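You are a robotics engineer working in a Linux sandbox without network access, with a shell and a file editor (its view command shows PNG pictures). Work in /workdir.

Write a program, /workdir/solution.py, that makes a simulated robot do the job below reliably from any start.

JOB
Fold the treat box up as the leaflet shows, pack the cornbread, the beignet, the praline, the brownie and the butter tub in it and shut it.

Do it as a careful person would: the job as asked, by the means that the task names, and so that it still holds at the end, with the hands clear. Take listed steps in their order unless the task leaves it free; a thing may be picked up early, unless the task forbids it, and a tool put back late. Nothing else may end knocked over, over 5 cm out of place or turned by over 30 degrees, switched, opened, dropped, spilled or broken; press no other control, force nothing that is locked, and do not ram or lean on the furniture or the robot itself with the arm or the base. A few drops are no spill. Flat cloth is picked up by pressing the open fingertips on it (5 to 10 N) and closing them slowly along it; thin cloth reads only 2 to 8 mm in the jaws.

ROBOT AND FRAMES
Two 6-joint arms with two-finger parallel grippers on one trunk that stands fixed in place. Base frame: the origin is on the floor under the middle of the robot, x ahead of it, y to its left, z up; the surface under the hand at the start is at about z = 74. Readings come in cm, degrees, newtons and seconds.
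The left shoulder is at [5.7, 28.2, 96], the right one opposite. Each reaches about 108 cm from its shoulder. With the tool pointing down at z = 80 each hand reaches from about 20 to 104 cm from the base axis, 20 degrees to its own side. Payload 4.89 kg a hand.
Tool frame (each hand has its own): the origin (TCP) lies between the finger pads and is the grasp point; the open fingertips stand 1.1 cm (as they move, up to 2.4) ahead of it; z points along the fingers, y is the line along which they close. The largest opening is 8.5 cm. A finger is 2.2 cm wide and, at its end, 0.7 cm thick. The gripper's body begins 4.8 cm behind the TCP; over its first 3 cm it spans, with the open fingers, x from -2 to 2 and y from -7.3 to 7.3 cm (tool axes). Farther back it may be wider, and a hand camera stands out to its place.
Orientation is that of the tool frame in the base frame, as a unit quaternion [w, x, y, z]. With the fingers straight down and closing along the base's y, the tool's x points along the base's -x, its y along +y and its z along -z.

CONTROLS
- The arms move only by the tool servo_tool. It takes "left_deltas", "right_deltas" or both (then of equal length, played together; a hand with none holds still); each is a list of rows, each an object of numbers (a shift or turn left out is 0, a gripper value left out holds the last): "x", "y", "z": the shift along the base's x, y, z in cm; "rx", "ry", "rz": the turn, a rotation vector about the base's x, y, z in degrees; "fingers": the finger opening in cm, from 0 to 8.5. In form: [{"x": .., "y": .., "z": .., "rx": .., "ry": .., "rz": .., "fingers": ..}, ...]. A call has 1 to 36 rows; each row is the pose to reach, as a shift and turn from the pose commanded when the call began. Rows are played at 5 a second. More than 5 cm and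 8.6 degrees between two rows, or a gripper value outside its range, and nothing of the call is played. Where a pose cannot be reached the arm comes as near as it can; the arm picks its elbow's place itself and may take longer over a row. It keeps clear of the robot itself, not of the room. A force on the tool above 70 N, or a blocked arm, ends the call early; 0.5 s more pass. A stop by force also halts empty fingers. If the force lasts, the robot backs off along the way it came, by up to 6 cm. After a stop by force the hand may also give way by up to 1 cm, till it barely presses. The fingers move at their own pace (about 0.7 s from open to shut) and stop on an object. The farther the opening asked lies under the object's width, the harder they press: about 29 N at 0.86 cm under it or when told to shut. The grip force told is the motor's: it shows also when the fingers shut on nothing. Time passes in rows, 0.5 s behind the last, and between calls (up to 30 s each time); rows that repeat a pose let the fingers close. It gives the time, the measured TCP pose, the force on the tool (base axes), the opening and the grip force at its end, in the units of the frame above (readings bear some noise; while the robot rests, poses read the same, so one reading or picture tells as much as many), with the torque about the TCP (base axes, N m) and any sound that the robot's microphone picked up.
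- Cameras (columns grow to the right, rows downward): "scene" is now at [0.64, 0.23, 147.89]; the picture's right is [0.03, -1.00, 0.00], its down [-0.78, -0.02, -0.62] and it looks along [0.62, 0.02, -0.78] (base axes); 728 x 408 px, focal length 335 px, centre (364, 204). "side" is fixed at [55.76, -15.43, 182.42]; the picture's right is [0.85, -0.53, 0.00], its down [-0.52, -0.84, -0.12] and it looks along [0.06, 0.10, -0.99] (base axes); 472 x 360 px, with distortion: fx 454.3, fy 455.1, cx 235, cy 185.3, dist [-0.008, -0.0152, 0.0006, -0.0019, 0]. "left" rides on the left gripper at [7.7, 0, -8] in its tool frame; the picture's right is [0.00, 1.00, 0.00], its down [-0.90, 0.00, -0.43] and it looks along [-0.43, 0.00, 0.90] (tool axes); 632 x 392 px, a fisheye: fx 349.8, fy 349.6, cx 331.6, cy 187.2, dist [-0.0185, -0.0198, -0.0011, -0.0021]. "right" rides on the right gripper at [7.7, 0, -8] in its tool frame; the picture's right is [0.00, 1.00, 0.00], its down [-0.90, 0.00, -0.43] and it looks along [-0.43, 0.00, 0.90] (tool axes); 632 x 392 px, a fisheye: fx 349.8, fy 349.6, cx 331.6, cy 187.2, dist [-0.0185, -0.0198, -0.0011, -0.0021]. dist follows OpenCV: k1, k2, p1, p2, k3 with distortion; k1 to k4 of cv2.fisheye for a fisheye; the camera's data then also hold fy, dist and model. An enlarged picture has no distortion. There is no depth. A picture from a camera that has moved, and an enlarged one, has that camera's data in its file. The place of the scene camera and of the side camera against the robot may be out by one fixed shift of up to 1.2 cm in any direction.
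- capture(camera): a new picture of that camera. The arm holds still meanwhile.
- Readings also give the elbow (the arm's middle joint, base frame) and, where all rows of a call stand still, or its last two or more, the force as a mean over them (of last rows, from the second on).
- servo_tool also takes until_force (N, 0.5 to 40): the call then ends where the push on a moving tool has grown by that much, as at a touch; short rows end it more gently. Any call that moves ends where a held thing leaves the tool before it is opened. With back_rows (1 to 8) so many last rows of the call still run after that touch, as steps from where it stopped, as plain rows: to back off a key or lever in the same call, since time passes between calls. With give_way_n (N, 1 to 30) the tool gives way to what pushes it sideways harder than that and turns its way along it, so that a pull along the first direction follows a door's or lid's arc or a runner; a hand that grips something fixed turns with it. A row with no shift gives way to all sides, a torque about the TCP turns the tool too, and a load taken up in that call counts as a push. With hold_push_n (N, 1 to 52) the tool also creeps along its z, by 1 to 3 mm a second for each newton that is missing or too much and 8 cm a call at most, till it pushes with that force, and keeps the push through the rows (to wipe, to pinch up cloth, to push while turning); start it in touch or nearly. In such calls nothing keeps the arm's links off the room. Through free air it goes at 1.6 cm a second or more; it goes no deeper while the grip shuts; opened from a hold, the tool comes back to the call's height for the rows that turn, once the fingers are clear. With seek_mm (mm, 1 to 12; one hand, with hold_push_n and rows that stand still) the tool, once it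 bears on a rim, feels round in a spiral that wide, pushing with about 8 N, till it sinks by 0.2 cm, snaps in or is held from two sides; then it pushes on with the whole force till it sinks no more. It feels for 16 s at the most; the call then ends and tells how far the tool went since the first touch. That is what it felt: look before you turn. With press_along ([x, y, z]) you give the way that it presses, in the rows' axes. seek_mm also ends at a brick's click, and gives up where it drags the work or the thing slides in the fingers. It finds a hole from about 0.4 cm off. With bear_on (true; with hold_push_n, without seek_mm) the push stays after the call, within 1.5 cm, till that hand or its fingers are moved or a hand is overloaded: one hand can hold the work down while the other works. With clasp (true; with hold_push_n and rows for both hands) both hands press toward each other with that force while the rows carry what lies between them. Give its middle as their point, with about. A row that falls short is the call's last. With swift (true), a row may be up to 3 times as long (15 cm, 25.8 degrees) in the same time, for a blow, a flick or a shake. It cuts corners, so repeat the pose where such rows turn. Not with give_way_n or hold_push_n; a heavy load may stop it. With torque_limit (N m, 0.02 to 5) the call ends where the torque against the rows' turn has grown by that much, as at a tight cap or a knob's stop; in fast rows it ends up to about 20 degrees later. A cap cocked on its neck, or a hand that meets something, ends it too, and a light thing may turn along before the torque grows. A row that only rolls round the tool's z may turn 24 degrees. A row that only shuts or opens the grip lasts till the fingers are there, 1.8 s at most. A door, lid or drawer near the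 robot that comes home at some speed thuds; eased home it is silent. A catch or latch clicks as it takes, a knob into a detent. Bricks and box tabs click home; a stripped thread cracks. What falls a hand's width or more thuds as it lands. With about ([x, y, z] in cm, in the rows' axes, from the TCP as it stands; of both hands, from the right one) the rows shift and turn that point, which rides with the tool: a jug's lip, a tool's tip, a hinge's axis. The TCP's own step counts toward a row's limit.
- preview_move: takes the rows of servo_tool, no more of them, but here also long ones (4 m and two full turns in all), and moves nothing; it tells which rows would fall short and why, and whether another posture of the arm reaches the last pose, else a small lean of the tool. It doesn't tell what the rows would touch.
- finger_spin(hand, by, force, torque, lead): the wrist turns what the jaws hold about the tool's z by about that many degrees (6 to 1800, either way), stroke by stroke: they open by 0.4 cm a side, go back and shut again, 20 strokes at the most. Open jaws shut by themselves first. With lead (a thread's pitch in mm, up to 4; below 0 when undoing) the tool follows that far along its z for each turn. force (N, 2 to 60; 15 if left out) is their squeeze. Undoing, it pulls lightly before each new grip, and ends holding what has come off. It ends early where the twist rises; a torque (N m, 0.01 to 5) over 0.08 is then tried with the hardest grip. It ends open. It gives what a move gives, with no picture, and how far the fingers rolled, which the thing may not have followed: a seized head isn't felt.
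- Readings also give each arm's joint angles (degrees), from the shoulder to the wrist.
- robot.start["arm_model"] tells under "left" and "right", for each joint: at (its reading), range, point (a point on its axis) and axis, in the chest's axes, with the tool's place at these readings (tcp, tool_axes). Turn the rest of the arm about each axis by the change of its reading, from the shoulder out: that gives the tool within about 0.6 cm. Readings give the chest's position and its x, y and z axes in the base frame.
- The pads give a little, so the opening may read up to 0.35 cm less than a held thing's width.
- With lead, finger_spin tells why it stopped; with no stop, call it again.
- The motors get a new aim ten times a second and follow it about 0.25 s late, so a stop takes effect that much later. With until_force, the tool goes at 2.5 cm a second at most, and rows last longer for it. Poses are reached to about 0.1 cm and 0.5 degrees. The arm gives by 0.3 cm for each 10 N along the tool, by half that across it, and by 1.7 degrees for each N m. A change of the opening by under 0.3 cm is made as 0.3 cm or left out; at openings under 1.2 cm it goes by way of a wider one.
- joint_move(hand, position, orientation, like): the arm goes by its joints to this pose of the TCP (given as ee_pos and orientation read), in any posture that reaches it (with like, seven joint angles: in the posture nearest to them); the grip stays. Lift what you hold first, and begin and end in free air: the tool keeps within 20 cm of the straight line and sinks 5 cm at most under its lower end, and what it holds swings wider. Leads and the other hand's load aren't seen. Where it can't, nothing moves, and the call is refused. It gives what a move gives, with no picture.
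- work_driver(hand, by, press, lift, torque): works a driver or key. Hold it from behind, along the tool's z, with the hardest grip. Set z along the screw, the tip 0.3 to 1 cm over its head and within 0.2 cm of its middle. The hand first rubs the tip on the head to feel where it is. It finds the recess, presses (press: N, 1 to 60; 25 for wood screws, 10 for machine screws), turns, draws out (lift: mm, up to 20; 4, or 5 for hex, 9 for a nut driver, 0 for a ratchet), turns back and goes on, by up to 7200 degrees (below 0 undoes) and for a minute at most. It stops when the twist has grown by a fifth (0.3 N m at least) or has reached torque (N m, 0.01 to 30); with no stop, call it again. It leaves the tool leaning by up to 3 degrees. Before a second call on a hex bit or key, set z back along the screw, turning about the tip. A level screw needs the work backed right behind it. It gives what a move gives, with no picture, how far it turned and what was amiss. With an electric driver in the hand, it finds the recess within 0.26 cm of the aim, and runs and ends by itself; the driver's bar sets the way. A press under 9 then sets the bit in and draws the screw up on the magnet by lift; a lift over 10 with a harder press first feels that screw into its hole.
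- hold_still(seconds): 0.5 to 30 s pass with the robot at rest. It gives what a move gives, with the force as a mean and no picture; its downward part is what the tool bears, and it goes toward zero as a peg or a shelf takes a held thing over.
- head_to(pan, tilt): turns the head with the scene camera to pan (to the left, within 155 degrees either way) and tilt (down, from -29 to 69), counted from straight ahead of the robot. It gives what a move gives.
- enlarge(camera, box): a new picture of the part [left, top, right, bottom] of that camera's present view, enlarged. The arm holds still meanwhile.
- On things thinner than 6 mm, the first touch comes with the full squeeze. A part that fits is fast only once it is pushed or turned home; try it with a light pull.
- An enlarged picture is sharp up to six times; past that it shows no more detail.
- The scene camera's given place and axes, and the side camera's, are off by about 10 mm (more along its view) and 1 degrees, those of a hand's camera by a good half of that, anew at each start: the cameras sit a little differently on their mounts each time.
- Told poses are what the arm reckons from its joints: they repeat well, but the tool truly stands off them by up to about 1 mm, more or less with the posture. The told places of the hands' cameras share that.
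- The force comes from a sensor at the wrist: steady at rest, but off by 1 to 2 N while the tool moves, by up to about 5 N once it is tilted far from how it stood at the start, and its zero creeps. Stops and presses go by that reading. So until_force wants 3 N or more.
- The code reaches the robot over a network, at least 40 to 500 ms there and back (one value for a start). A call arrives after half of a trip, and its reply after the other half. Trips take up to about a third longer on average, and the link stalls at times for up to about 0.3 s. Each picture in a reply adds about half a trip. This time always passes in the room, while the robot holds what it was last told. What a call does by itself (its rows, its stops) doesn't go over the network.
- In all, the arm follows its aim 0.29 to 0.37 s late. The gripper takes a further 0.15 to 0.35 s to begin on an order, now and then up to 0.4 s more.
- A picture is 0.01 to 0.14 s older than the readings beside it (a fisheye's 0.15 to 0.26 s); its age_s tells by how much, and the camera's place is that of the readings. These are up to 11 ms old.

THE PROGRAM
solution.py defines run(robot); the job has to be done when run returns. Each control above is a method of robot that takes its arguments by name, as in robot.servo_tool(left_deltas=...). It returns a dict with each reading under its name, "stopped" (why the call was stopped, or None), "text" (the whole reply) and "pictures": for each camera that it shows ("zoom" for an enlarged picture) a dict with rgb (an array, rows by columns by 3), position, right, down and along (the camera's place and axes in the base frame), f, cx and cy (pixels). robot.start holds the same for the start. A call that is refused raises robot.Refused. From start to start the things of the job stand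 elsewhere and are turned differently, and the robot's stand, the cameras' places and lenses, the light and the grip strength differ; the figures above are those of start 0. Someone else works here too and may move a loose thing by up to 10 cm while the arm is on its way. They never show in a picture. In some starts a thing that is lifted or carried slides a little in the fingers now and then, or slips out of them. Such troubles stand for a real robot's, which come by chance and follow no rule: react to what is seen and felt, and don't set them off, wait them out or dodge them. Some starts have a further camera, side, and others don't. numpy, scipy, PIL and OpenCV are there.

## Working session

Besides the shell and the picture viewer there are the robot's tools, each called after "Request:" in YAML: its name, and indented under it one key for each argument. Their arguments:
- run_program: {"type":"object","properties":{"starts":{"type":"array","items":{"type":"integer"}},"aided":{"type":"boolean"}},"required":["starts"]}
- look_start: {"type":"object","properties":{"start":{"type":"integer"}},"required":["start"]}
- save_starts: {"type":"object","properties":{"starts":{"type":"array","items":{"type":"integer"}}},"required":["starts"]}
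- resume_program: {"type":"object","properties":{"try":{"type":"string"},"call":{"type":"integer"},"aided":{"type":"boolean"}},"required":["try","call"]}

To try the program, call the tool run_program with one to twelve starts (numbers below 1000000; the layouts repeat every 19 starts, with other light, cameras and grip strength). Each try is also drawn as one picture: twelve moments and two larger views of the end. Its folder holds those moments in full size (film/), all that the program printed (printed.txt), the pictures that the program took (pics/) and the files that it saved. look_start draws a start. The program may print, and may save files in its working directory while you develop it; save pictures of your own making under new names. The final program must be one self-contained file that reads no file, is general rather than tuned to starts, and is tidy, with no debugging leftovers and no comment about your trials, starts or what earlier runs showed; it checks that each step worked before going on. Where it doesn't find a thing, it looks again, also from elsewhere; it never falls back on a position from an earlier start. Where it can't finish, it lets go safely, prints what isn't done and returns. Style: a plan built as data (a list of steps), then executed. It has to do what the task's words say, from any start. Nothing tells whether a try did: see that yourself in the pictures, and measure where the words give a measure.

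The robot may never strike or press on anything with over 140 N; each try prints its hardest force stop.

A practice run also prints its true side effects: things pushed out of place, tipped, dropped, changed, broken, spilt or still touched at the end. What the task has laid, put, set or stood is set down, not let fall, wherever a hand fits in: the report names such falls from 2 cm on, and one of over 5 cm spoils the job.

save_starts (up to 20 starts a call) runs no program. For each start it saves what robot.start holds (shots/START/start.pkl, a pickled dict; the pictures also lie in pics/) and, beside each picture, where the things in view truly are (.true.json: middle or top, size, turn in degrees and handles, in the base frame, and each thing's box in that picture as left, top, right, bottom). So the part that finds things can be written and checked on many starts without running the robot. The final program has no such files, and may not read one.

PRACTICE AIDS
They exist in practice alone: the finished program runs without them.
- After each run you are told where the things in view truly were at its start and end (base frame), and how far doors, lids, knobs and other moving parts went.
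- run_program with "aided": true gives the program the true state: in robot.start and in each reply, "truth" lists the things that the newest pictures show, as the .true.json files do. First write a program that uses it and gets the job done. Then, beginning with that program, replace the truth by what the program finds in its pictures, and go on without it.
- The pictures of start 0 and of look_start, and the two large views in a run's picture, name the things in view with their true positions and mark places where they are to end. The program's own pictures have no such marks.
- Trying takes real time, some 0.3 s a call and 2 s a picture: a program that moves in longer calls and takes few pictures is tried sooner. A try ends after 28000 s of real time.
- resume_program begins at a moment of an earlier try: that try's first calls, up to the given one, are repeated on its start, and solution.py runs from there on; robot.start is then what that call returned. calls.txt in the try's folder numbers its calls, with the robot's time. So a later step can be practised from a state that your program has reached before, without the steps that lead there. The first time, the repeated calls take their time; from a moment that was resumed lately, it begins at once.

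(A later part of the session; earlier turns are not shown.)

```bash
cd /workdir && wc -l src/*.py dev/*.py && cat dev/mk2.sh && cat src/a_model.py
```

```text
   208 src/a_model.py
   205 src/b_arms.py
   256 src/c_vision.py
   232 src/d_job.py
   559 src/e_steps.py
   124 src/f_pack.py
    47 src/g_plan.py
   347 dev/a_core.py
   438 dev/b_skills.py
   438 dev/b_skills_v1.py
    17 dev/cam.py
    23 dev/caps.py
     8 dev/data.py
    71 dev/dbg.py
    90 dev/dbg2.py
    25 dev/e1.py
    41 dev/e10.py
    17 dev/e2.py
    32 dev/e3.py
    22 dev/e4.py
     3 dev/e5.py
    21 dev/e6.py
    22 dev/e7.py
    18 dev/e8.py
    17 dev/e9.py
    36 dev/fake.py
    64 dev/fake2.py
    27 dev/feas.py
    17 dev/geo.py
    43 dev/kin.py
    92 dev/lib0.py
    16 dev/map.py
    13 dev/mont.py
    37 dev/ops0.py
    25 dev/p1.py
    35 dev/p2.py
    19 dev/rect.py
     6 dev/st.py
     5 dev/t.py
    19 dev/top.py
    19 dev/x1.py
    11 dev/x2.py
    12 dev/x3.py
     6 dev/x4.py
  3783 total
#!/bin/bash
# mk2.sh [extra.py|-] [run_dir state_index]
cd /workdir; cat src/[a-g]_*.py dev/dbg2.py > solution.py
if [ -n "$1" ] && [ "$1" != "-" ]; then cat $1 >> solution.py; fi
if [ -n "$2" ]; then python3 - "$2" "$3" <<'PY'
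import sys,base64,glob,pickle
d=glob.glob(f'/workdir/runs/{sys.argv[1]}*')[0]; f=glob.glob(f'{d}/**/state{sys.argv[2]}.pkl',recursive=True)[0]
b=open(f,'rb').read(); print(d,'call',pickle.loads(b)[1])
open('/workdir/solution.py','a').write(f'STATE={base64.b64encode(b)!r}\n')
PY
fi
"""Folds the flat treat box as its leaflet shows, packs the five foods in it and shuts it.

Lengths are in cm and angles in degrees. The box frame has its origin on the table under the middle
of the box's base, y toward the front wall and x across, toward the side that is farther from the robot.
"""
import re
from collections import namedtuple
from copy import copy
from itertools import chain, product

import cv2
import numpy as np
from scipy.optimize import least_squares, linear_sum_assignment
from scipy.spatial.distance import cdist
from scipy.spatial.transform import Rotation

HANDS = ("left", "right")
OTHER = {"left": "right", "right": "left"}
X, Y, Z = np.eye(3)
DOWN = np.diag([-1.0, 1.0, -1.0])
Pose = namedtuple("Pose", "p R w")


class Trouble(Exception):
    """A step did not work out."""


class NoWay(Trouble):
    """The arms cannot get there."""


# ---------------------------------------------------------------- geometry

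def vec(*values):
    return np.array(values, float)


def unit(v):
    return np.asarray(v, float) / np.linalg.norm(v)


def sin(degrees):
    return np.sin(np.radians(degrees))


def cos(degrees):
    return np.cos(np.radians(degrees))


def wrap(degrees, period=360):
    return (degrees + period / 2) % period - period / 2


def heading(v):
    return np.degrees(np.arctan2(v[1], v[0]))


def turned(rotvec):
    return cv2.Rodrigues(np.radians(np.asarray(rotvec, float)))[0]


def rotvec_of(R):
    return np.degrees(Rotation.from_matrix(R).as_rotvec())


def tool(camera, toward=0.0, lean=0.0):
    """Fingers down with the hand camera at one heading, then the wrist leant toward another."""
    return turned(lean * vec(-sin(toward), cos(toward), 0)) @ turned((camera + 180) * Z) @ DOWN


def tip_length(w):
    """How far the fingertips stand ahead of the TCP at opening w."""
    return np.sqrt(5.715 ** 2 - (w / 2 - 0.6) ** 2) - 3.26


class Frame:
    """A place and a heading on the table."""

    def __init__(self, origin, yaw):
        self.origin, self.yaw, self.R = vec(*origin), float(yaw), turned(yaw * Z)

    def out(self, points):
        return np.asarray(points, float) @ self.R.T + self.origin

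    def into(self, points):
        return (np.asarray(points, float) - self.origin) @ self.R

    def tip(self, point, R, w=0.0, part=(0, 0, 0)):
        """The TCP pose that puts the fingertips, or a part of them in tool axes, at a point of this frame."""
        R = self.R @ R
        return Pose(self.out(point) - R @ (vec(*part) + tip_length(w) * Z), R, w)


def moved(frame, change):
    """A frame shifted along its own x and y and turned."""
    return Frame(frame.out((change[0], change[1], 0)), frame.yaw + change[2])


def raised(pose, height):
    return Pose(pose.p + height * Z, pose.R, pose.w)


# ---------------------------------------------------------------- the box

CARD = 0.19
WALL = 5.42
Panel = namedtuple("Panel", "parent hinge out outline")


def both_halves(half):
    return half + [(-x, y) for x, y in reversed(half)]


def box_panels():
    """The panels of the flat blank, each with a point of its crease and the way it lies from there."""
    panels = {
        "base": Panel(None, (0, 0), (1, 0), both_halves([(8.6, -7.46), (8.6, 7.46)])),
        "front wall": Panel("base", (0, 7.46), (0, 1), both_halves([(8.65, 7.46), (8.65, 12.87)])),
        "wall top": Panel("front wall", (0, 12.87), (0, 1), both_halves([(8.4, 12.87), (8.4, 13.35)])),
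        "inner wall": Panel("wall top", (0, 13.35), (0, 1), both_halves([(8.37, 13.35), (8.08, 18.57)])),
        "back wall": Panel("base", (0, -7.46), (0, -1), both_halves([(8.6, -12.87), (8.6, -7.46)])),
        "lid": Panel("back wall", (0, -12.87), (0, -1), both_halves([(8.28, -27.07), (8.28, -12.87)])),
        "flap": Panel("lid", (0, -27.07), (0, -1), both_halves([(6.65, -31.67), (7.78, -27.07)])),
    }
    side = [(8.6, -7.23), (14.03, -7.23), (14.03, 7.23), (8.6, 7.23)]
    ear = [(8.85, 7.23), (13.87, 7.23), (13.87, 11.26), (12.88, 13.2), (8.85, 13.2)]
    wing = [(8.28, -13.3), (9.25, -13.46), (10.23, -14.1), (11.15, -15.14), (12.07, -16.55), (13.08, -18.4),
            (13.08, -24.65), (8.28, -26.5)]
    tab = [(3.1, 18.57), (6.39, 18.57), (6.39, 18.77), (3.1, 18.77)]
    for name, sx in (("far", 1), ("near", -1)):
        panels[f"{name} tab"] = Panel("inner wall", (0, 18.57), (0, 1), [(x * sx, y) for x, y in tab])
        panels[f"{name} side"] = Panel("base", (8.6 * sx, 0), (sx, 0), [(x * sx, y) for x, y in side])
        panels[f"{name} wing"] = Panel("lid", (8.28 * sx, -21.5), (sx, 0), [(x * sx, y) for x, y in wing])
        for end, sy in (("front", 1), ("back", -1)):
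            panels[f"{name} {end} ear"] = Panel(f"{name} side", (8.6 * sx, 7.23 * sy), (0, sy),
                                                [(x * sx, y * sy) for x, y in ear])
    return panels


PANELS = box_panels()


def folded(name, points, angles):
    """Where points of a flat panel are in the box frame, with the creases at these angles."""
    points = np.asarray(points, float)
    while name != "base":
        panel = PANELS[name]
        hinge = vec(*panel.hinge, CARD / 2)
        points = (points - hinge) @ turned(np.cross(vec(*panel.out, 0), Z) * angles.get(name, 0)).T + hinge
        name = panel.parent
    return points


def card_faces(angles):
    """Both faces of every panel, as convex polygons in the box frame."""
    faces = []
    for name, panel in PANELS.items():
        faces += np.split(folded(name, [(*corner, z) for z in (0, CARD) for corner in panel.outline], angles), 2)
    return faces


def along_outline(outline, spacing):
    corners = np.array(outline, float)
    return np.vstack([np.linspace(a, b, int(np.linalg.norm(b - a) / spacing) + 1, endpoint=False)
                      for a, b in zip(corners, np.roll(corners, -1, 0))])


def card_points(angles):
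    """Points on the card that stands up from the table, for keeping clear of it."""
    points = [vec(0, 0, -50)[None]]
    for name, panel in PANELS.items():
        rim = along_outline(panel.outline, 1.4)
        flat = np.vstack([rim, (rim[::2] + rim.mean(0)) / 2])
        spots = folded(name, np.c_[flat, np.full(len(flat), CARD / 2)], angles)
        points.append(spots[spots[:, 2] > 0.8])
    return np.vstack(points)


# ---------------------------------------------------------------- the foods and the room

# The widths are those at the bottom, the middle and the top. The look is warmth, greenness, lightness and mottle.
# The slot is x and y in the box and the heading along which the fingers close there.
Food = namedtuple("Food", "width height squareness widths look slot")
FOODS = {
    "cornbread": Food(4.6, 2.3, 30, (4.6, 4.6, 4.6), (1.61, 0.30, 0.47, 0.07), (3.2, -4.2, 0)),
    "beignet": Food(4.7, 2.4, 3.6, (3.9, 4.8, 3.7), (0.75, 0.08, 1.0, 0.06), (-3.2, -4.2, 0)),
    "praline": Food(4.3, 1.8, 2.9, (3.5, 4.4, 3.0), (1.35, 0.12, 0.38, 0.15), (-4.75, 1.85, 90)),
    "brownie": Food(4.2, 2.1, 30, (4.15, 4.2, 4.15), (1.06, -0.04, -0.15, 0.1), (4.75, 1.85, 90)),
    "butter tub": Food(4.5, 2.3, 2, (3.85, 4.2, 4.6), (0.63, 0.06, 1.0, 0.18), (0, 1.85, 90)),
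}


def food_faces(food):
    """Level slices through a food."""
    ring = np.c_[cos(np.arange(0, 360, 15)), sin(np.arange(0, 360, 15))]
    ring /= 2 * np.linalg.norm(ring, food.squareness, axis=1, keepdims=True)
    return [np.c_[ring * np.interp(f, (0, 0.5, 1), food.widths), np.full(len(ring), f * food.height)]
            for f in np.linspace(0, 1, 7)]


# The table's frame has x inward from its front edge and y = 0 at the middle of the leaflet that leans behind it.
TABLE_HEIGHT = 74
TABLE_TOP = [vec((0, -96, 0), (0, 23, 0), (22.4, 23, 0), (22.4, -96, 0)),
             vec((22.4, -96, 0), (22.4, -22, 0), (42, -24, 0), (42, -96, 0))]
FLOOR_AND_LEAFLET = [vec((0, -130, 0), (0, 60, 0), (-10, 60, 0), (-10, -130, 0)),
                     vec((22.4, -21.2, 0), (22.4, 21.2, 0), (39, 21.2, 26.5), (39, -21.2, 26.5))]
BOARD_HEIGHT = 0.8
BOARD = [vec(*((x, y, BOARD_HEIGHT) for x, y in both_halves([(8.5, -12), (8.5, 12)])))]
```

```bash
cd /workdir && cat src/b_arms.py
```

```text
# ---------------------------------------------------------------- the arms

JOINT_LIMITS = vec((-165, -90, 10, -60, 15, -170), (165, 107, 158, 268, 165, 170))
# The balls that the robot keeps apart: the link that they lie on, how far along it, and their radius.
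LINK_BALLS = vec(*((link, along, radius) for link, (first, last, count, radius) in enumerate((
    (4.2, 13.5, 3, 9.6), (4, 39.4, 9, 6.2), (-2.3, 11.1, 4, 7.4), (1, 39, 10, 6.2), (0, 8.5, 3, 7.2), (-3.1, 10.2, 6, 4.5),
    (-3.3, 11, 6, 4.4))) for along in np.linspace(first, last, count)))
FINGER_BALLS, HAND_BALLS = 6, 14


def arm_joints(hand, pose):
    """The joint angles at a pose, and where the links begin and point; None where it is out of reach."""
    mirror = vec(1, -1 if hand == "left" else 1, 1)
    shoulder = vec(6, -42, 96)
    along, across = mirror * pose.R[:, 2], mirror * pose.R[:, 0]
    wrist = mirror * pose.p - 24.21 * along
    away = np.hypot(*(wrist - shoulder)[:2])
    if away <= 14:
        return None
    q1 = np.radians(heading(wrist - shoulder)) - np.arcsin(13.4 / away)
    ahead, aside = vec(np.cos(q1), np.sin(q1), 0), vec(-np.sin(q1), np.cos(q1), 0)
    roll = np.arcsin(np.clip(-along @ aside, -0.999, 0.999))
    up = -(along + np.sin(roll) * aside)
    pitch = np.arctan2(up @ ahead, up[2])
    link = np.cos(pitch) * ahead - np.sin(pitch) * Z
    bend = wrist - 10 * link
    far, high = (bend - shoulder) @ ahead, (bend - shoulder)[2]
    fold = (far ** 2 + high ** 2 - 42.5 ** 2 - 39.2 ** 2) / (2 * 42.5 * 39.2)
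    if abs(fold) > 1:
        return None
    q3 = np.arccos(fold)
    q2 = np.arctan2(far, high) - np.arctan2(39.2 * np.sin(q3), 42.5 + 39.2 * fold)
    q6 = np.arctan2(link @ np.cross(along, across), -link @ across)
    elbow = shoulder + 0.7 * aside + 42.5 * (np.sin(q2) * ahead + np.cos(q2) * Z)
    starts = [shoulder, shoulder + 13.8 * aside, elbow + 13.1 * aside, elbow - 1.6 * aside, bend - 12.7 * aside, bend, wrist]
    ways = [aside, (elbow - shoulder - 0.7 * aside) / 42.5, -aside, (bend - 12.7 * aside - elbow) / 39.2, aside, link, along]
    return np.degrees([q1, q2, q3, q2 + q3 - pitch, roll + np.pi / 2, q6]), np.array([starts, ways]) * mirror


def arm_balls(hand, pose):
    """Balls (x, y, z, radius) that cover an arm, its fingers first, or None where it cannot take the pose."""
    found = arm_joints(hand, pose)
    if found is None or (found[0] < JOINT_LIMITS[0]).any() or (found[0] > JOINT_LIMITS[1]).any():
        return None
    half, tip = pose.w / 2, tip_length(pose.w)
    balls = [(0, s * (half + 0.45), tip - h, 1.1) for h in (1.1, 2.4, 3.7) for s in (1, -1)]
    balls += [(0, s * (half + 1.4), tip - 5.6, 1.9) for s in (1, -1)]
    balls += [(0, s * (4.5 + 0.2 * half), -6.4, 1.9) for s in (1, -1)]
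    balls += [(0, 0, -7.6, 3.0), (-3.4, 0, -10.5, 2.7), (5, 0, -10.8, 2.0), (8.2, 0, -10.3, 2.6)]
    balls = np.array(balls, float)
    balls[:, :3] = balls[:, :3] @ pose.R.T + pose.p
    starts, ways = found[1][:, LINK_BALLS[:, 0].astype(int)]
    return np.vstack([balls, np.column_stack([starts + LINK_BALLS[:, 1:2] * ways, LINK_BALLS[:, 2]])])


def gap(a, b):
    """The room between two sets of balls; the second may be bare points."""
    return (cdist(a[:, :3], b[:, :3]) - a[:, 3:] - (b[:, 3] if b.shape[1] > 3 else 0)).min()


def between(hand, a, b, step, turn):
    """Poses from a to b in even rows; the hand spins the way that its last joint allows."""
    def tilt_and_spin(pose):
        axis = np.cross(Z, -pose.R[:, 2])
        tilt = axis * np.degrees(np.arccos(np.clip(-pose.R[2, 2], -1, 1))) / max(np.linalg.norm(axis), 1e-9)
        spin = heading(-(turned(-tilt) @ pose.R)[:, 0])
        found = arm_joints(hand, pose)
        if found is not None:
            joints = (found[0][0] - found[0][5]) * (-1 if hand == "left" else 1)
            spin = joints + wrap(spin - joints)
        return tilt + spin * Z

    first, last = tilt_and_spin(a), tilt_and_spin(b)
    count = max(1, int(np.ceil(max(np.linalg.norm(b.p - a.p) / step, np.linalg.norm(last - first) / turn) - 1e-6)))

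    def at(f):
        now = first + f * (last - first)
        return Pose(a.p + f * (b.p - a.p), turned(now * (1, 1, 0)) @ turned(now * Z) @ DOWN, a.w + f * (b.w - a.w))
    return at, count


def rows_through(paths, step=4.5, turn=7.8):
    """Rows that lead each hand through its poses, the hands keeping pace with each other."""
    rows = {hand: [] for hand in paths}
    for i in range(1, max(map(len, paths.values()))):
        legs = {hand: between(hand, path[min(i - 1, len(path) - 1)], path[min(i, len(path) - 1)], step, turn)
                for hand, path in paths.items()}
        count = max(n for _, n in legs.values())
        for hand, (at, _) in legs.items():
            rows[hand] += [at(k / count) for k in range(1, count + 1)]
    return rows


def nearest_on(poses, point):
    """The pose on the line through these poses that is nearest to a point."""
    found = []
    for a, b in zip(poses, poses[1:]):
        leg = b.p - a.p
        found.append(b._replace(p=a.p + leg * np.clip((point - a.p) @ leg / max(leg @ leg, 1e-9), 0, 1)))
    return min(found, key=lambda pose: np.linalg.norm(pose.p - point))


class Room:
    """The fixed things. The table's frame has x inward from its front edge and y = 0 at the leaflet's middle."""

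    def __init__(self, table):
        self.table = table

    def clearance(self, balls):
        """How far an arm is from the room and from the robot's own stand and shoulder."""
        if balls is None:
            return -20.0
        depth, along, height = self.table.into(balls[:, :3]).T
        radius = np.minimum(balls[:, 3], 4.5)

        def outside(*beyond):
            beyond = np.array(beyond)
            return np.linalg.norm(np.maximum(beyond, 0), axis=0) + np.minimum(beyond.max(0), 0) - radius

        slope = ((22.4 - depth) * 26.5 + height * 16.6) / np.hypot(26.5, 16.6)
        gaps = [outside(39.0 - depth, height - 14.4), outside(45 - depth, -22 - along), outside(53 - depth),
                outside(slope, height - 26.7, np.abs(along) - 21.2),
                outside(depth - 21, np.abs(along + 7) - 12.5, height - 3.4)[FINGER_BALLS:],
                outside(height)[FINGER_BALLS:], outside(balls[:, 0] - 15, balls[:, 2] - 82)]
        return min(*(g.min() for g in gaps), gap(balls[:HAND_BALLS], balls[HAND_BALLS:HAND_BALLS + 5]))


class Arms:
    """Moves the two arms and keeps track of what they were told."""

    def __init__(self, robot):
        self.robot, self.reply = robot, robot.start
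        self.told = {hand: self.pose(hand) for hand in HANDS}
        self.carrying, self.clicks = False, 0

    def take_in(self, reply):
        self.reply = reply
        self.clicks += sum(line.count("click") for line in reply["text"].splitlines() if "heard" in line)

    def pose(self, hand):
        w, x, y, z = self.reply[hand + "_orientation"]
        return Pose(vec(*self.reply[hand + "_ee_pos"]), Rotation.from_quat([x, y, z, w]).as_matrix(),
                    float(np.clip(self.reply[hand + "_grip_width"], 0, 8.5)))

    def force(self, hand):
        return vec(*self.reply.get(hand + "_mean force", self.reply[hand + "_wrist_force"]))

    def fingertip(self, hand, part=(0, 0, 0)):
        pose = self.pose(hand)
        return pose.p + pose.R @ (vec(*part) + tip_length(pose.w) * Z)

    def take_as_told(self, hand):
        """After pressing, the pose that was told is not known exactly; in free air it is where the hand is."""
        self.told[hand] = self.pose(hand)._replace(w=self.told[hand].w)

    def play(self, rows, **asked):
        """Plays rows of poses and tells whether a touch that was asked for ended them."""
        for first in range(0, max(map(len, rows.values())), 36):
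            options = dict(asked)
            chunk = {hand: poses[first:first + 36] for hand, poses in rows.items()}
            for hand, poses in chunk.items():
                told = self.told[hand]
                options[hand + "_deltas"] = [
                    dict(zip(("x", "y", "z", "rx", "ry", "rz", "fingers"),
                             map(float, np.r_[pose.p - told.p, rotvec_of(pose.R @ told.R.T), np.clip(pose.w, 0, 8.5)])))
                    for pose in poses]
            self.take_in(self.robot.servo_tool(**options))
            text, stopped = self.reply["text"], self.reply["stopped"]
            fell_short = "out of reach" in text
            touched = bool(stopped) and "as much as was asked" in text
            for hand, poses in chunk.items():
                if touched:
                    self.told[hand] = nearest_on([self.told[hand]] + poses, self.pose(hand).p)
                elif stopped or fell_short or "hold_push_n" in options:
                    self.told[hand] = self.pose(hand)._replace(w=poses[-1].w)
                else:
                    self.told[hand] = poses[-1]
            if touched:
                return True
            if stopped and "left the tool" in stopped and not self.carrying:
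                row = int(re.search(r"row (\d+)", stopped).group(1))
                return self.play({hand: poses[min(first + row, len(poses)) - 1:] for hand, poses in rows.items()}, **asked)
            if stopped or fell_short:
                raise Trouble(f"a move ended early ({stopped or 'out of reach'})")
        return False

    def move(self, hand, poses, step=4.5, turn=7.8, dwell=0, **options):
        rows = rows_through({hand: [self.told[hand]] + list(poses)}, step, turn)[hand]
        return self.play({hand: rows + rows[-1:] * dwell}, **options)

    def lower(self, hand, pose, step, force):
        """Lowers a hand toward a pose and tells whether it met something. The force is believed only at rest."""
        idle, height = self.force(hand)[2], np.inf
        while self.move(hand, [pose], step=step, dwell=1, until_force=force):
            self.wait(0.5)
            if self.force(hand)[2] - idle > 1.5 or height - self.pose(hand).p[2] < 0.06:
                return True
            height = self.pose(hand).p[2]
        return False

    def wait(self, seconds):
        self.take_in(self.robot.hold_still(seconds=seconds))
        return self.reply
```

```bash
cd /workdir && cat src/c_vision.py
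```

```text
# ---------------------------------------------------------------- seeing

COLOUR_AXES = vec((1, 0, -1), (-0.5, 1, -0.5), (1 / 3, 1 / 3, 1 / 3)).T.astype(np.float32)
LOOK_SPREAD = vec(0.15, 0.06, 0.25, 0.07)


def grown(mask, pixels):
    """A mask widened by so many pixels, or narrowed if they are below 0."""
    disc = cv2.getStructuringElement(cv2.MORPH_ELLIPSE, (2 * abs(pixels) + 1,) * 2)
    return (cv2.dilate if pixels > 0 else cv2.erode)(mask.astype(np.uint8), disc) > 0


class Camera:
    """What is learnt about a camera: its shift and turn on its mount, and the colour that it gives the table."""

    def __init__(self, shift_doubt, turn_doubt):
        self.doubt = np.repeat([shift_doubt, turn_doubt], 3)
        self.mount = np.zeros(6)
        self.table_colour = None


class Picture:
    """A picture whose colours are told as warmth, greenness and lightness beyond those of the blue table."""

    def __init__(self, data, camera):
        self.data, self.camera = data, camera
        self.focal, self.centre = vec(data["f"], data.get("fy", data["f"])), vec(data["cx"], data["cy"])
        colour = np.log(cv2.GaussianBlur(data["rgb"].astype(np.float32), (0, 0), 0.8) + 4) @ COLOUR_AXES
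        if camera.table_colour is None:
            blueness = cv2.blur(-colour[..., 0] - 3 * colour[..., 1], (9, 9))
            camera.table_colour = np.median(colour[blueness > np.percentile(blueness, 97) - 0.15], axis=0)
        self.colour = colour - camera.table_colour
        warm, green = self.colour[..., 0], self.colour[..., 1]
        self.warm = warm > 0.5
        self.blue = (warm < 0.3) & (green < 0.14)
        self.teal = (warm < 0.35) & (green > 0.18)
        self.solid = (warm > 0.35) & (self.colour[..., 2] > -0.9)
        self.card = (warm > 0.76) & (warm < 1.25) & (green > 0.02) & (green < 0.22)

    def place(self, mount=None):
        """Where the camera truly was, and its axes."""
        mount = self.camera.mount if mount is None else mount
        axes = np.column_stack([self.data[name] for name in ("right", "down", "along")])
        return self.data["position"] + axes @ mount[:3], axes @ turned(mount[3:])

    def stretch(self, angle):
        """How far from the centre the lens puts a ray, in focal lengths for each radian that it is off the axis."""
        if self.data.get("model") == "fisheye":
            return np.polyval([*self.data["dist"][::-1], 1], angle ** 2)
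        return np.tan(angle) / angle

    def sample(self, values, points):
        """The values of a map over the picture at a grid of points in the room; 0 where these are out of view."""
        eye, axes = self.place()
        local = (points - eye) @ axes
        aside = np.linalg.norm(local[..., :2], axis=-1, keepdims=True) + 1e-9
        angle = np.minimum(np.arctan2(aside, local[..., 2:]), 1.2)
        pixels = self.centre + self.focal * local[..., :2] / aside * angle * self.stretch(angle)
        return cv2.remap(values.astype(np.float32), pixels.astype(np.float32), None, cv2.INTER_LINEAR)

    def rays(self, mask, most):
        """Directions, in the camera's axes, of the pixels of a mask."""
        pixels = np.argwhere(mask)[:, ::-1]
        offsets = (pixels[::len(pixels) // most + 1] - self.centre) / self.focal
        aside = np.linalg.norm(offsets, axis=1, keepdims=True) + 1e-9
        angle = np.arctan(aside)
        for _ in range(12):
            angle = (angle + aside / self.stretch(angle)) / 2
        return np.c_[offsets / aside * np.sin(angle), np.cos(angle)]

    def border(self, region, inside, outside, most=600):
        """Rays to the border of a region where it has the one colour just inside and the other just outside."""
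        solid = grown(grown(inside, -1), 4) & grown(grown(outside, -2), 6)
        return self.rays(region & ~grown(region, -1) & solid, most)

    def on_level(self, rays, height):
        """The points where rays meet a level plane."""
        eye, axes = self.place()
        ways = rays @ axes.T
        return eye + ways * (height - eye[2]) / np.minimum(ways[:, 2:], -0.01)

    def misfit(self, rays, frame, faces, mount=None):
        """How far each ray passes outside the joint outline of convex polygons; below 0 it passes inside."""
        eye, axes = self.place(mount)
        eye, counts = frame.into(eye), [len(face) for face in faces]
        spokes = np.vstack(faces) - eye
        firsts = np.cumsum([0] + counts[:-1])
        following = np.arange(1, len(spokes) + 1)
        following[firsts + counts - 1] = firsts
        normals = np.cross(spokes, spokes[following])
        inward = np.sum(normals * np.repeat(np.add.reduceat(spokes, firsts), counts, axis=0), axis=1)
        normals /= (np.linalg.norm(normals, axis=1) * np.where(inward > 0, -1, 1))[:, None]
        beyond = np.maximum.reduceat(normals @ (rays @ axes.T @ frame.R).T, firsts)
        return beyond.min(0) * np.linalg.norm(spokes.mean(0))


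def grid(frame, reach, cell):
    """A square grid of points round a frame's origin: its columns go along x, its rows along y."""
    steps = np.arange(-round(reach / cell), round(reach / cell) + 1) * cell
    return frame.out(np.stack(np.meshgrid(steps, steps, [0]), -1)[:, :, 0])


def search(picture, votes, faces, around, reach, turns, cell=0.5, ring=2.0, allowed=None):
    """The frame near another in which the polygons cover most votes for them and are ringed by most against."""
    eye = around.into(picture.place()[0])

    def shadow(face, turn):
        rays = face @ turned(turn * Z).T - eye
        return (eye - rays * eye[2] / rays[:, 2:])[:, :2]

    half = int((max(np.abs(shadow(face, turn)).max() for face in faces for turn in turns) + ring) / cell) + 1
    points = grid(around, reach + half * cell, cell)
    seen = picture.sample(votes, points)
    if allowed is not None:
        seen *= allowed(points)
    found = []
    for turn in turns:
        shape = np.zeros((2 * half + 1,) * 2, np.uint8)
        for face in faces:
            cv2.fillConvexPoly(shape, np.round(shadow(face, turn) / cell + half).astype(np.int32), 1)
        scores = cv2.matchTemplate(seen, np.float32(2.0 * shape - grown(shape, round(ring / cell))), cv2.TM_CCORR)
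        _, score, _, (column, row) = cv2.minMaxLoc(scores)
        found.append((score * cell ** 2, turn, row + half, column + half))
    score, turn, row, column = max(found)
    return Frame(points[row, column], around.yaw + turn), score


def settle(misfit, start, spread, scales=(0.6, 0.2, 0.07)):
    """The values, within about their spread of the start, that leave the least misfit; stray points count little."""
    change = np.zeros(len(start))
    for scale in scales:
        change = least_squares(lambda c: np.r_[misfit(start + c * spread), 0.1 * c], change, loss="cauchy",
                               f_scale=scale, ftol=1e-3, max_nfev=15).x
    return start + change * spread


def refine(picture, rays, faces, frame, scales=(0.6, 0.2, 0.07)):
    """The frame near this one in which the outline of the polygons meets the rays best."""
    rays = rays[np.abs(picture.misfit(rays, frame, faces)) < 4 * scales[0]]
    return moved(frame, settle(lambda change: picture.misfit(rays, moved(frame, change), faces),
                               np.zeros(3), vec(1, 1, 5), scales))


def find_table(picture):
    table, score = search(picture, picture.blue | picture.teal, TABLE_TOP, Frame((35, 15, TABLE_HEIGHT), 0), 45,
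                          range(-60, 61, 3), cell=1, ring=5)
    if score < 1000:
        raise Trouble("the table is not in view")
    warmth = picture.colour[..., 0]
    rays = picture.border(warmth > 0.3, warmth > 0.35, picture.blue)
    table = refine(picture, rays, FLOOR_AND_LEAFLET, table, (1.0, 0.4))
    table = min((moved(table, (0, along, 0)) for along in range(-20, 21)),
                key=lambda frame: np.minimum(np.abs(picture.misfit(rays, frame, FLOOR_AND_LEAFLET)), 1.5).sum())
    return refine(picture, rays, FLOOR_AND_LEAFLET, table, (0.6, 0.4))


def find_board(picture, table):
    board, score = search(picture, picture.teal * 1.0 - picture.blue, BOARD, moved(table, (12, 0, 0)), 25,
                          range(-90, 90, 4), cell=0.8)
    if score < 100:
        raise Trouble("the cutting board is not in view")
    return refine(picture, picture.border(picture.colour[..., 1] > 0.16, picture.teal, picture.blue), BOARD, board)


def find_box(picture, table, angles):
    """Roughly where the box lies on the table, with its creases at these angles."""
    faces = card_faces(angles)
    box, score = search(picture, picture.card * 1.0 - picture.blue, faces, moved(table, (20, -40, 0)), 30,
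                        range(-180, 180, 4), cell=0.8, allowed=lambda points: np.abs(table.into(points)[..., 0] - 21) < 21)
    if score < 150:
        raise Trouble("the box is not in view")
    return refine(picture, picture.border(picture.warm, picture.card, picture.blue), faces, box)


class Outline:
    """The card's border against the table in some pictures, near where the box is thought to be."""

    def __init__(self, pictures, table, box, angles):
        self.views = []
        for picture in pictures:
            rays = picture.border(picture.warm, picture.card, picture.blue)
            on_table = np.abs(table.into(picture.on_level(rays, TABLE_HEIGHT))[:, 0] - 20) < 18.8
            self.views.append((picture, rays[on_table & (picture.misfit(rays, box, card_faces(angles)) < 7)]))

    def misfit(self, box, angles, mounts=None):
        faces = card_faces(angles)
        return np.concatenate([picture.misfit(rays, box, faces, mounts and mounts[picture.camera])
                               for picture, rays in self.views])

    def match(self, box, angles, within=0.25):
        """The share of the border that such a box explains."""
        misfit = np.abs(self.misfit(box, angles))
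        return np.sum(misfit < within) / max(np.sum(misfit < 4), 60)

    def calibrate(self, box):
        """Fits the flat blank and, with it, how each camera sits on its mount."""
        cameras = list({picture.camera: None for picture, _ in self.views})

        def mounts(values):
            return dict(zip(cameras, values[3:].reshape(-1, 6)))

        values = settle(lambda values: self.misfit(moved(box, values), {}, mounts(values)), np.zeros(3 + 6 * len(cameras)),
                        np.concatenate([(1, 1, 2)] + [camera.doubt for camera in cameras]), (1.0, 0.3, 0.07))
        for camera, mount in mounts(values).items():
            camera.mount = mount
        return moved(box, values)

    def fit(self, box, angles, unsure):
        """The box's place and angles. An unsure crease is tried at all angles; where none shows, it is as thought."""
        def place(scales):
            return moved(box, settle(lambda change: self.misfit(moved(box, change), angles), np.zeros(3), vec(1, 1, 3), scales))

        def cost(name, angle):
            return np.minimum(np.abs(self.misfit(box, {**angles, name: angle})), 0.6).sum() + 0.12 * abs(angle - angles[name])

        angles = {**dict.fromkeys(unsure, 0), **angles}
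        box = place((1.0, 0.3))
        for name in unsure:
            angles[name] = min([angles[name], *range(-36 if "ear" in name else 0, 130, 4)], key=lambda angle: cost(name, angle))
        values = settle(lambda values: self.misfit(moved(box, values), dict(zip(angles, values[3:]))),
                        vec(0, 0, 0, *angles.values()), vec(1, 1, 3, *[0.5] * len(angles)), (0.3, 0.08))
        return moved(box, values), dict(zip(angles, values[3:]))


def fit_food(picture, food, around, reach):
    """Where a food lies near a place, and the share of its outline that is seen there."""
    faces = food_faces(food)
    unlike = np.linalg.norm((picture.colour - food.look[:3]) / (0.45, 0.14, 0.9), axis=-1)
    votes = picture.solid * np.exp(-unlike ** 2 / 2) - 0.6 * (picture.teal | picture.blue)
    place, _ = search(picture, votes, faces, around, reach, range(-45, 45, 9), cell=0.2, ring=0.8)
    rays = picture.border(picture.colour[..., 0] > 0.35, picture.solid, picture.teal | picture.blue, 3000)
    place = refine(picture, rays, faces, place, (0.2, 0.07))
    seen = place.into(picture.on_level(rays[np.abs(picture.misfit(rays, place, faces)) < 0.25], place.origin[2] + 1))
    return place, len({heading(point) // 10 for point in seen}) / 36


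def find_foods(picture, names, around, allowed):
    """Where on the table these foods lie: lumps of their size are told apart by their looks."""
    cell = 0.3
    points = grid(Frame(around.out(1.8 * Z), around.yaw), 30, cell)
    apart = np.linalg.norm(grid(Frame((0, 0, 0), 0), 3.9, cell), axis=-1)
    seen = picture.sample(picture.solid * 1.0 - (picture.teal | picture.blue), points)
    scores = cv2.filter2D(seen, -1, (1.0 * (apart < 2.2) - (np.abs(apart - 3.3) < 0.4)) * cell ** 2) * allowed(points)
    lumps, looks, doubts = [], [], []
    while scores.max() > 16 and len(lumps) < 10:
        lumps.append(points[np.unravel_index(scores.argmax(), scores.shape)])
        doubts.append([max(0, 28 - scores.max()) / 5])
        scores[np.linalg.norm(points - lumps[-1], axis=-1) < 3.6] = 0
        colours = picture.sample(picture.colour, grid(Frame(lumps[-1], 0), 1.2, 0.1)).reshape(-1, 3)
        looks.append(np.r_[np.median(colours, axis=0), np.ptp(np.percentile(colours[:, 2], (10, 90))) / 2])
    if not lumps:
        return {}
    unlike = np.hypot(cdist(looks / LOOK_SPREAD, [FOODS[name].look for name in names] / LOOK_SPREAD), doubts)
    return {names[j]: lumps[i] for i, j in zip(*linear_sum_assignment(unlike ** 2)) if unlike[i, j] < 3.5}
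```

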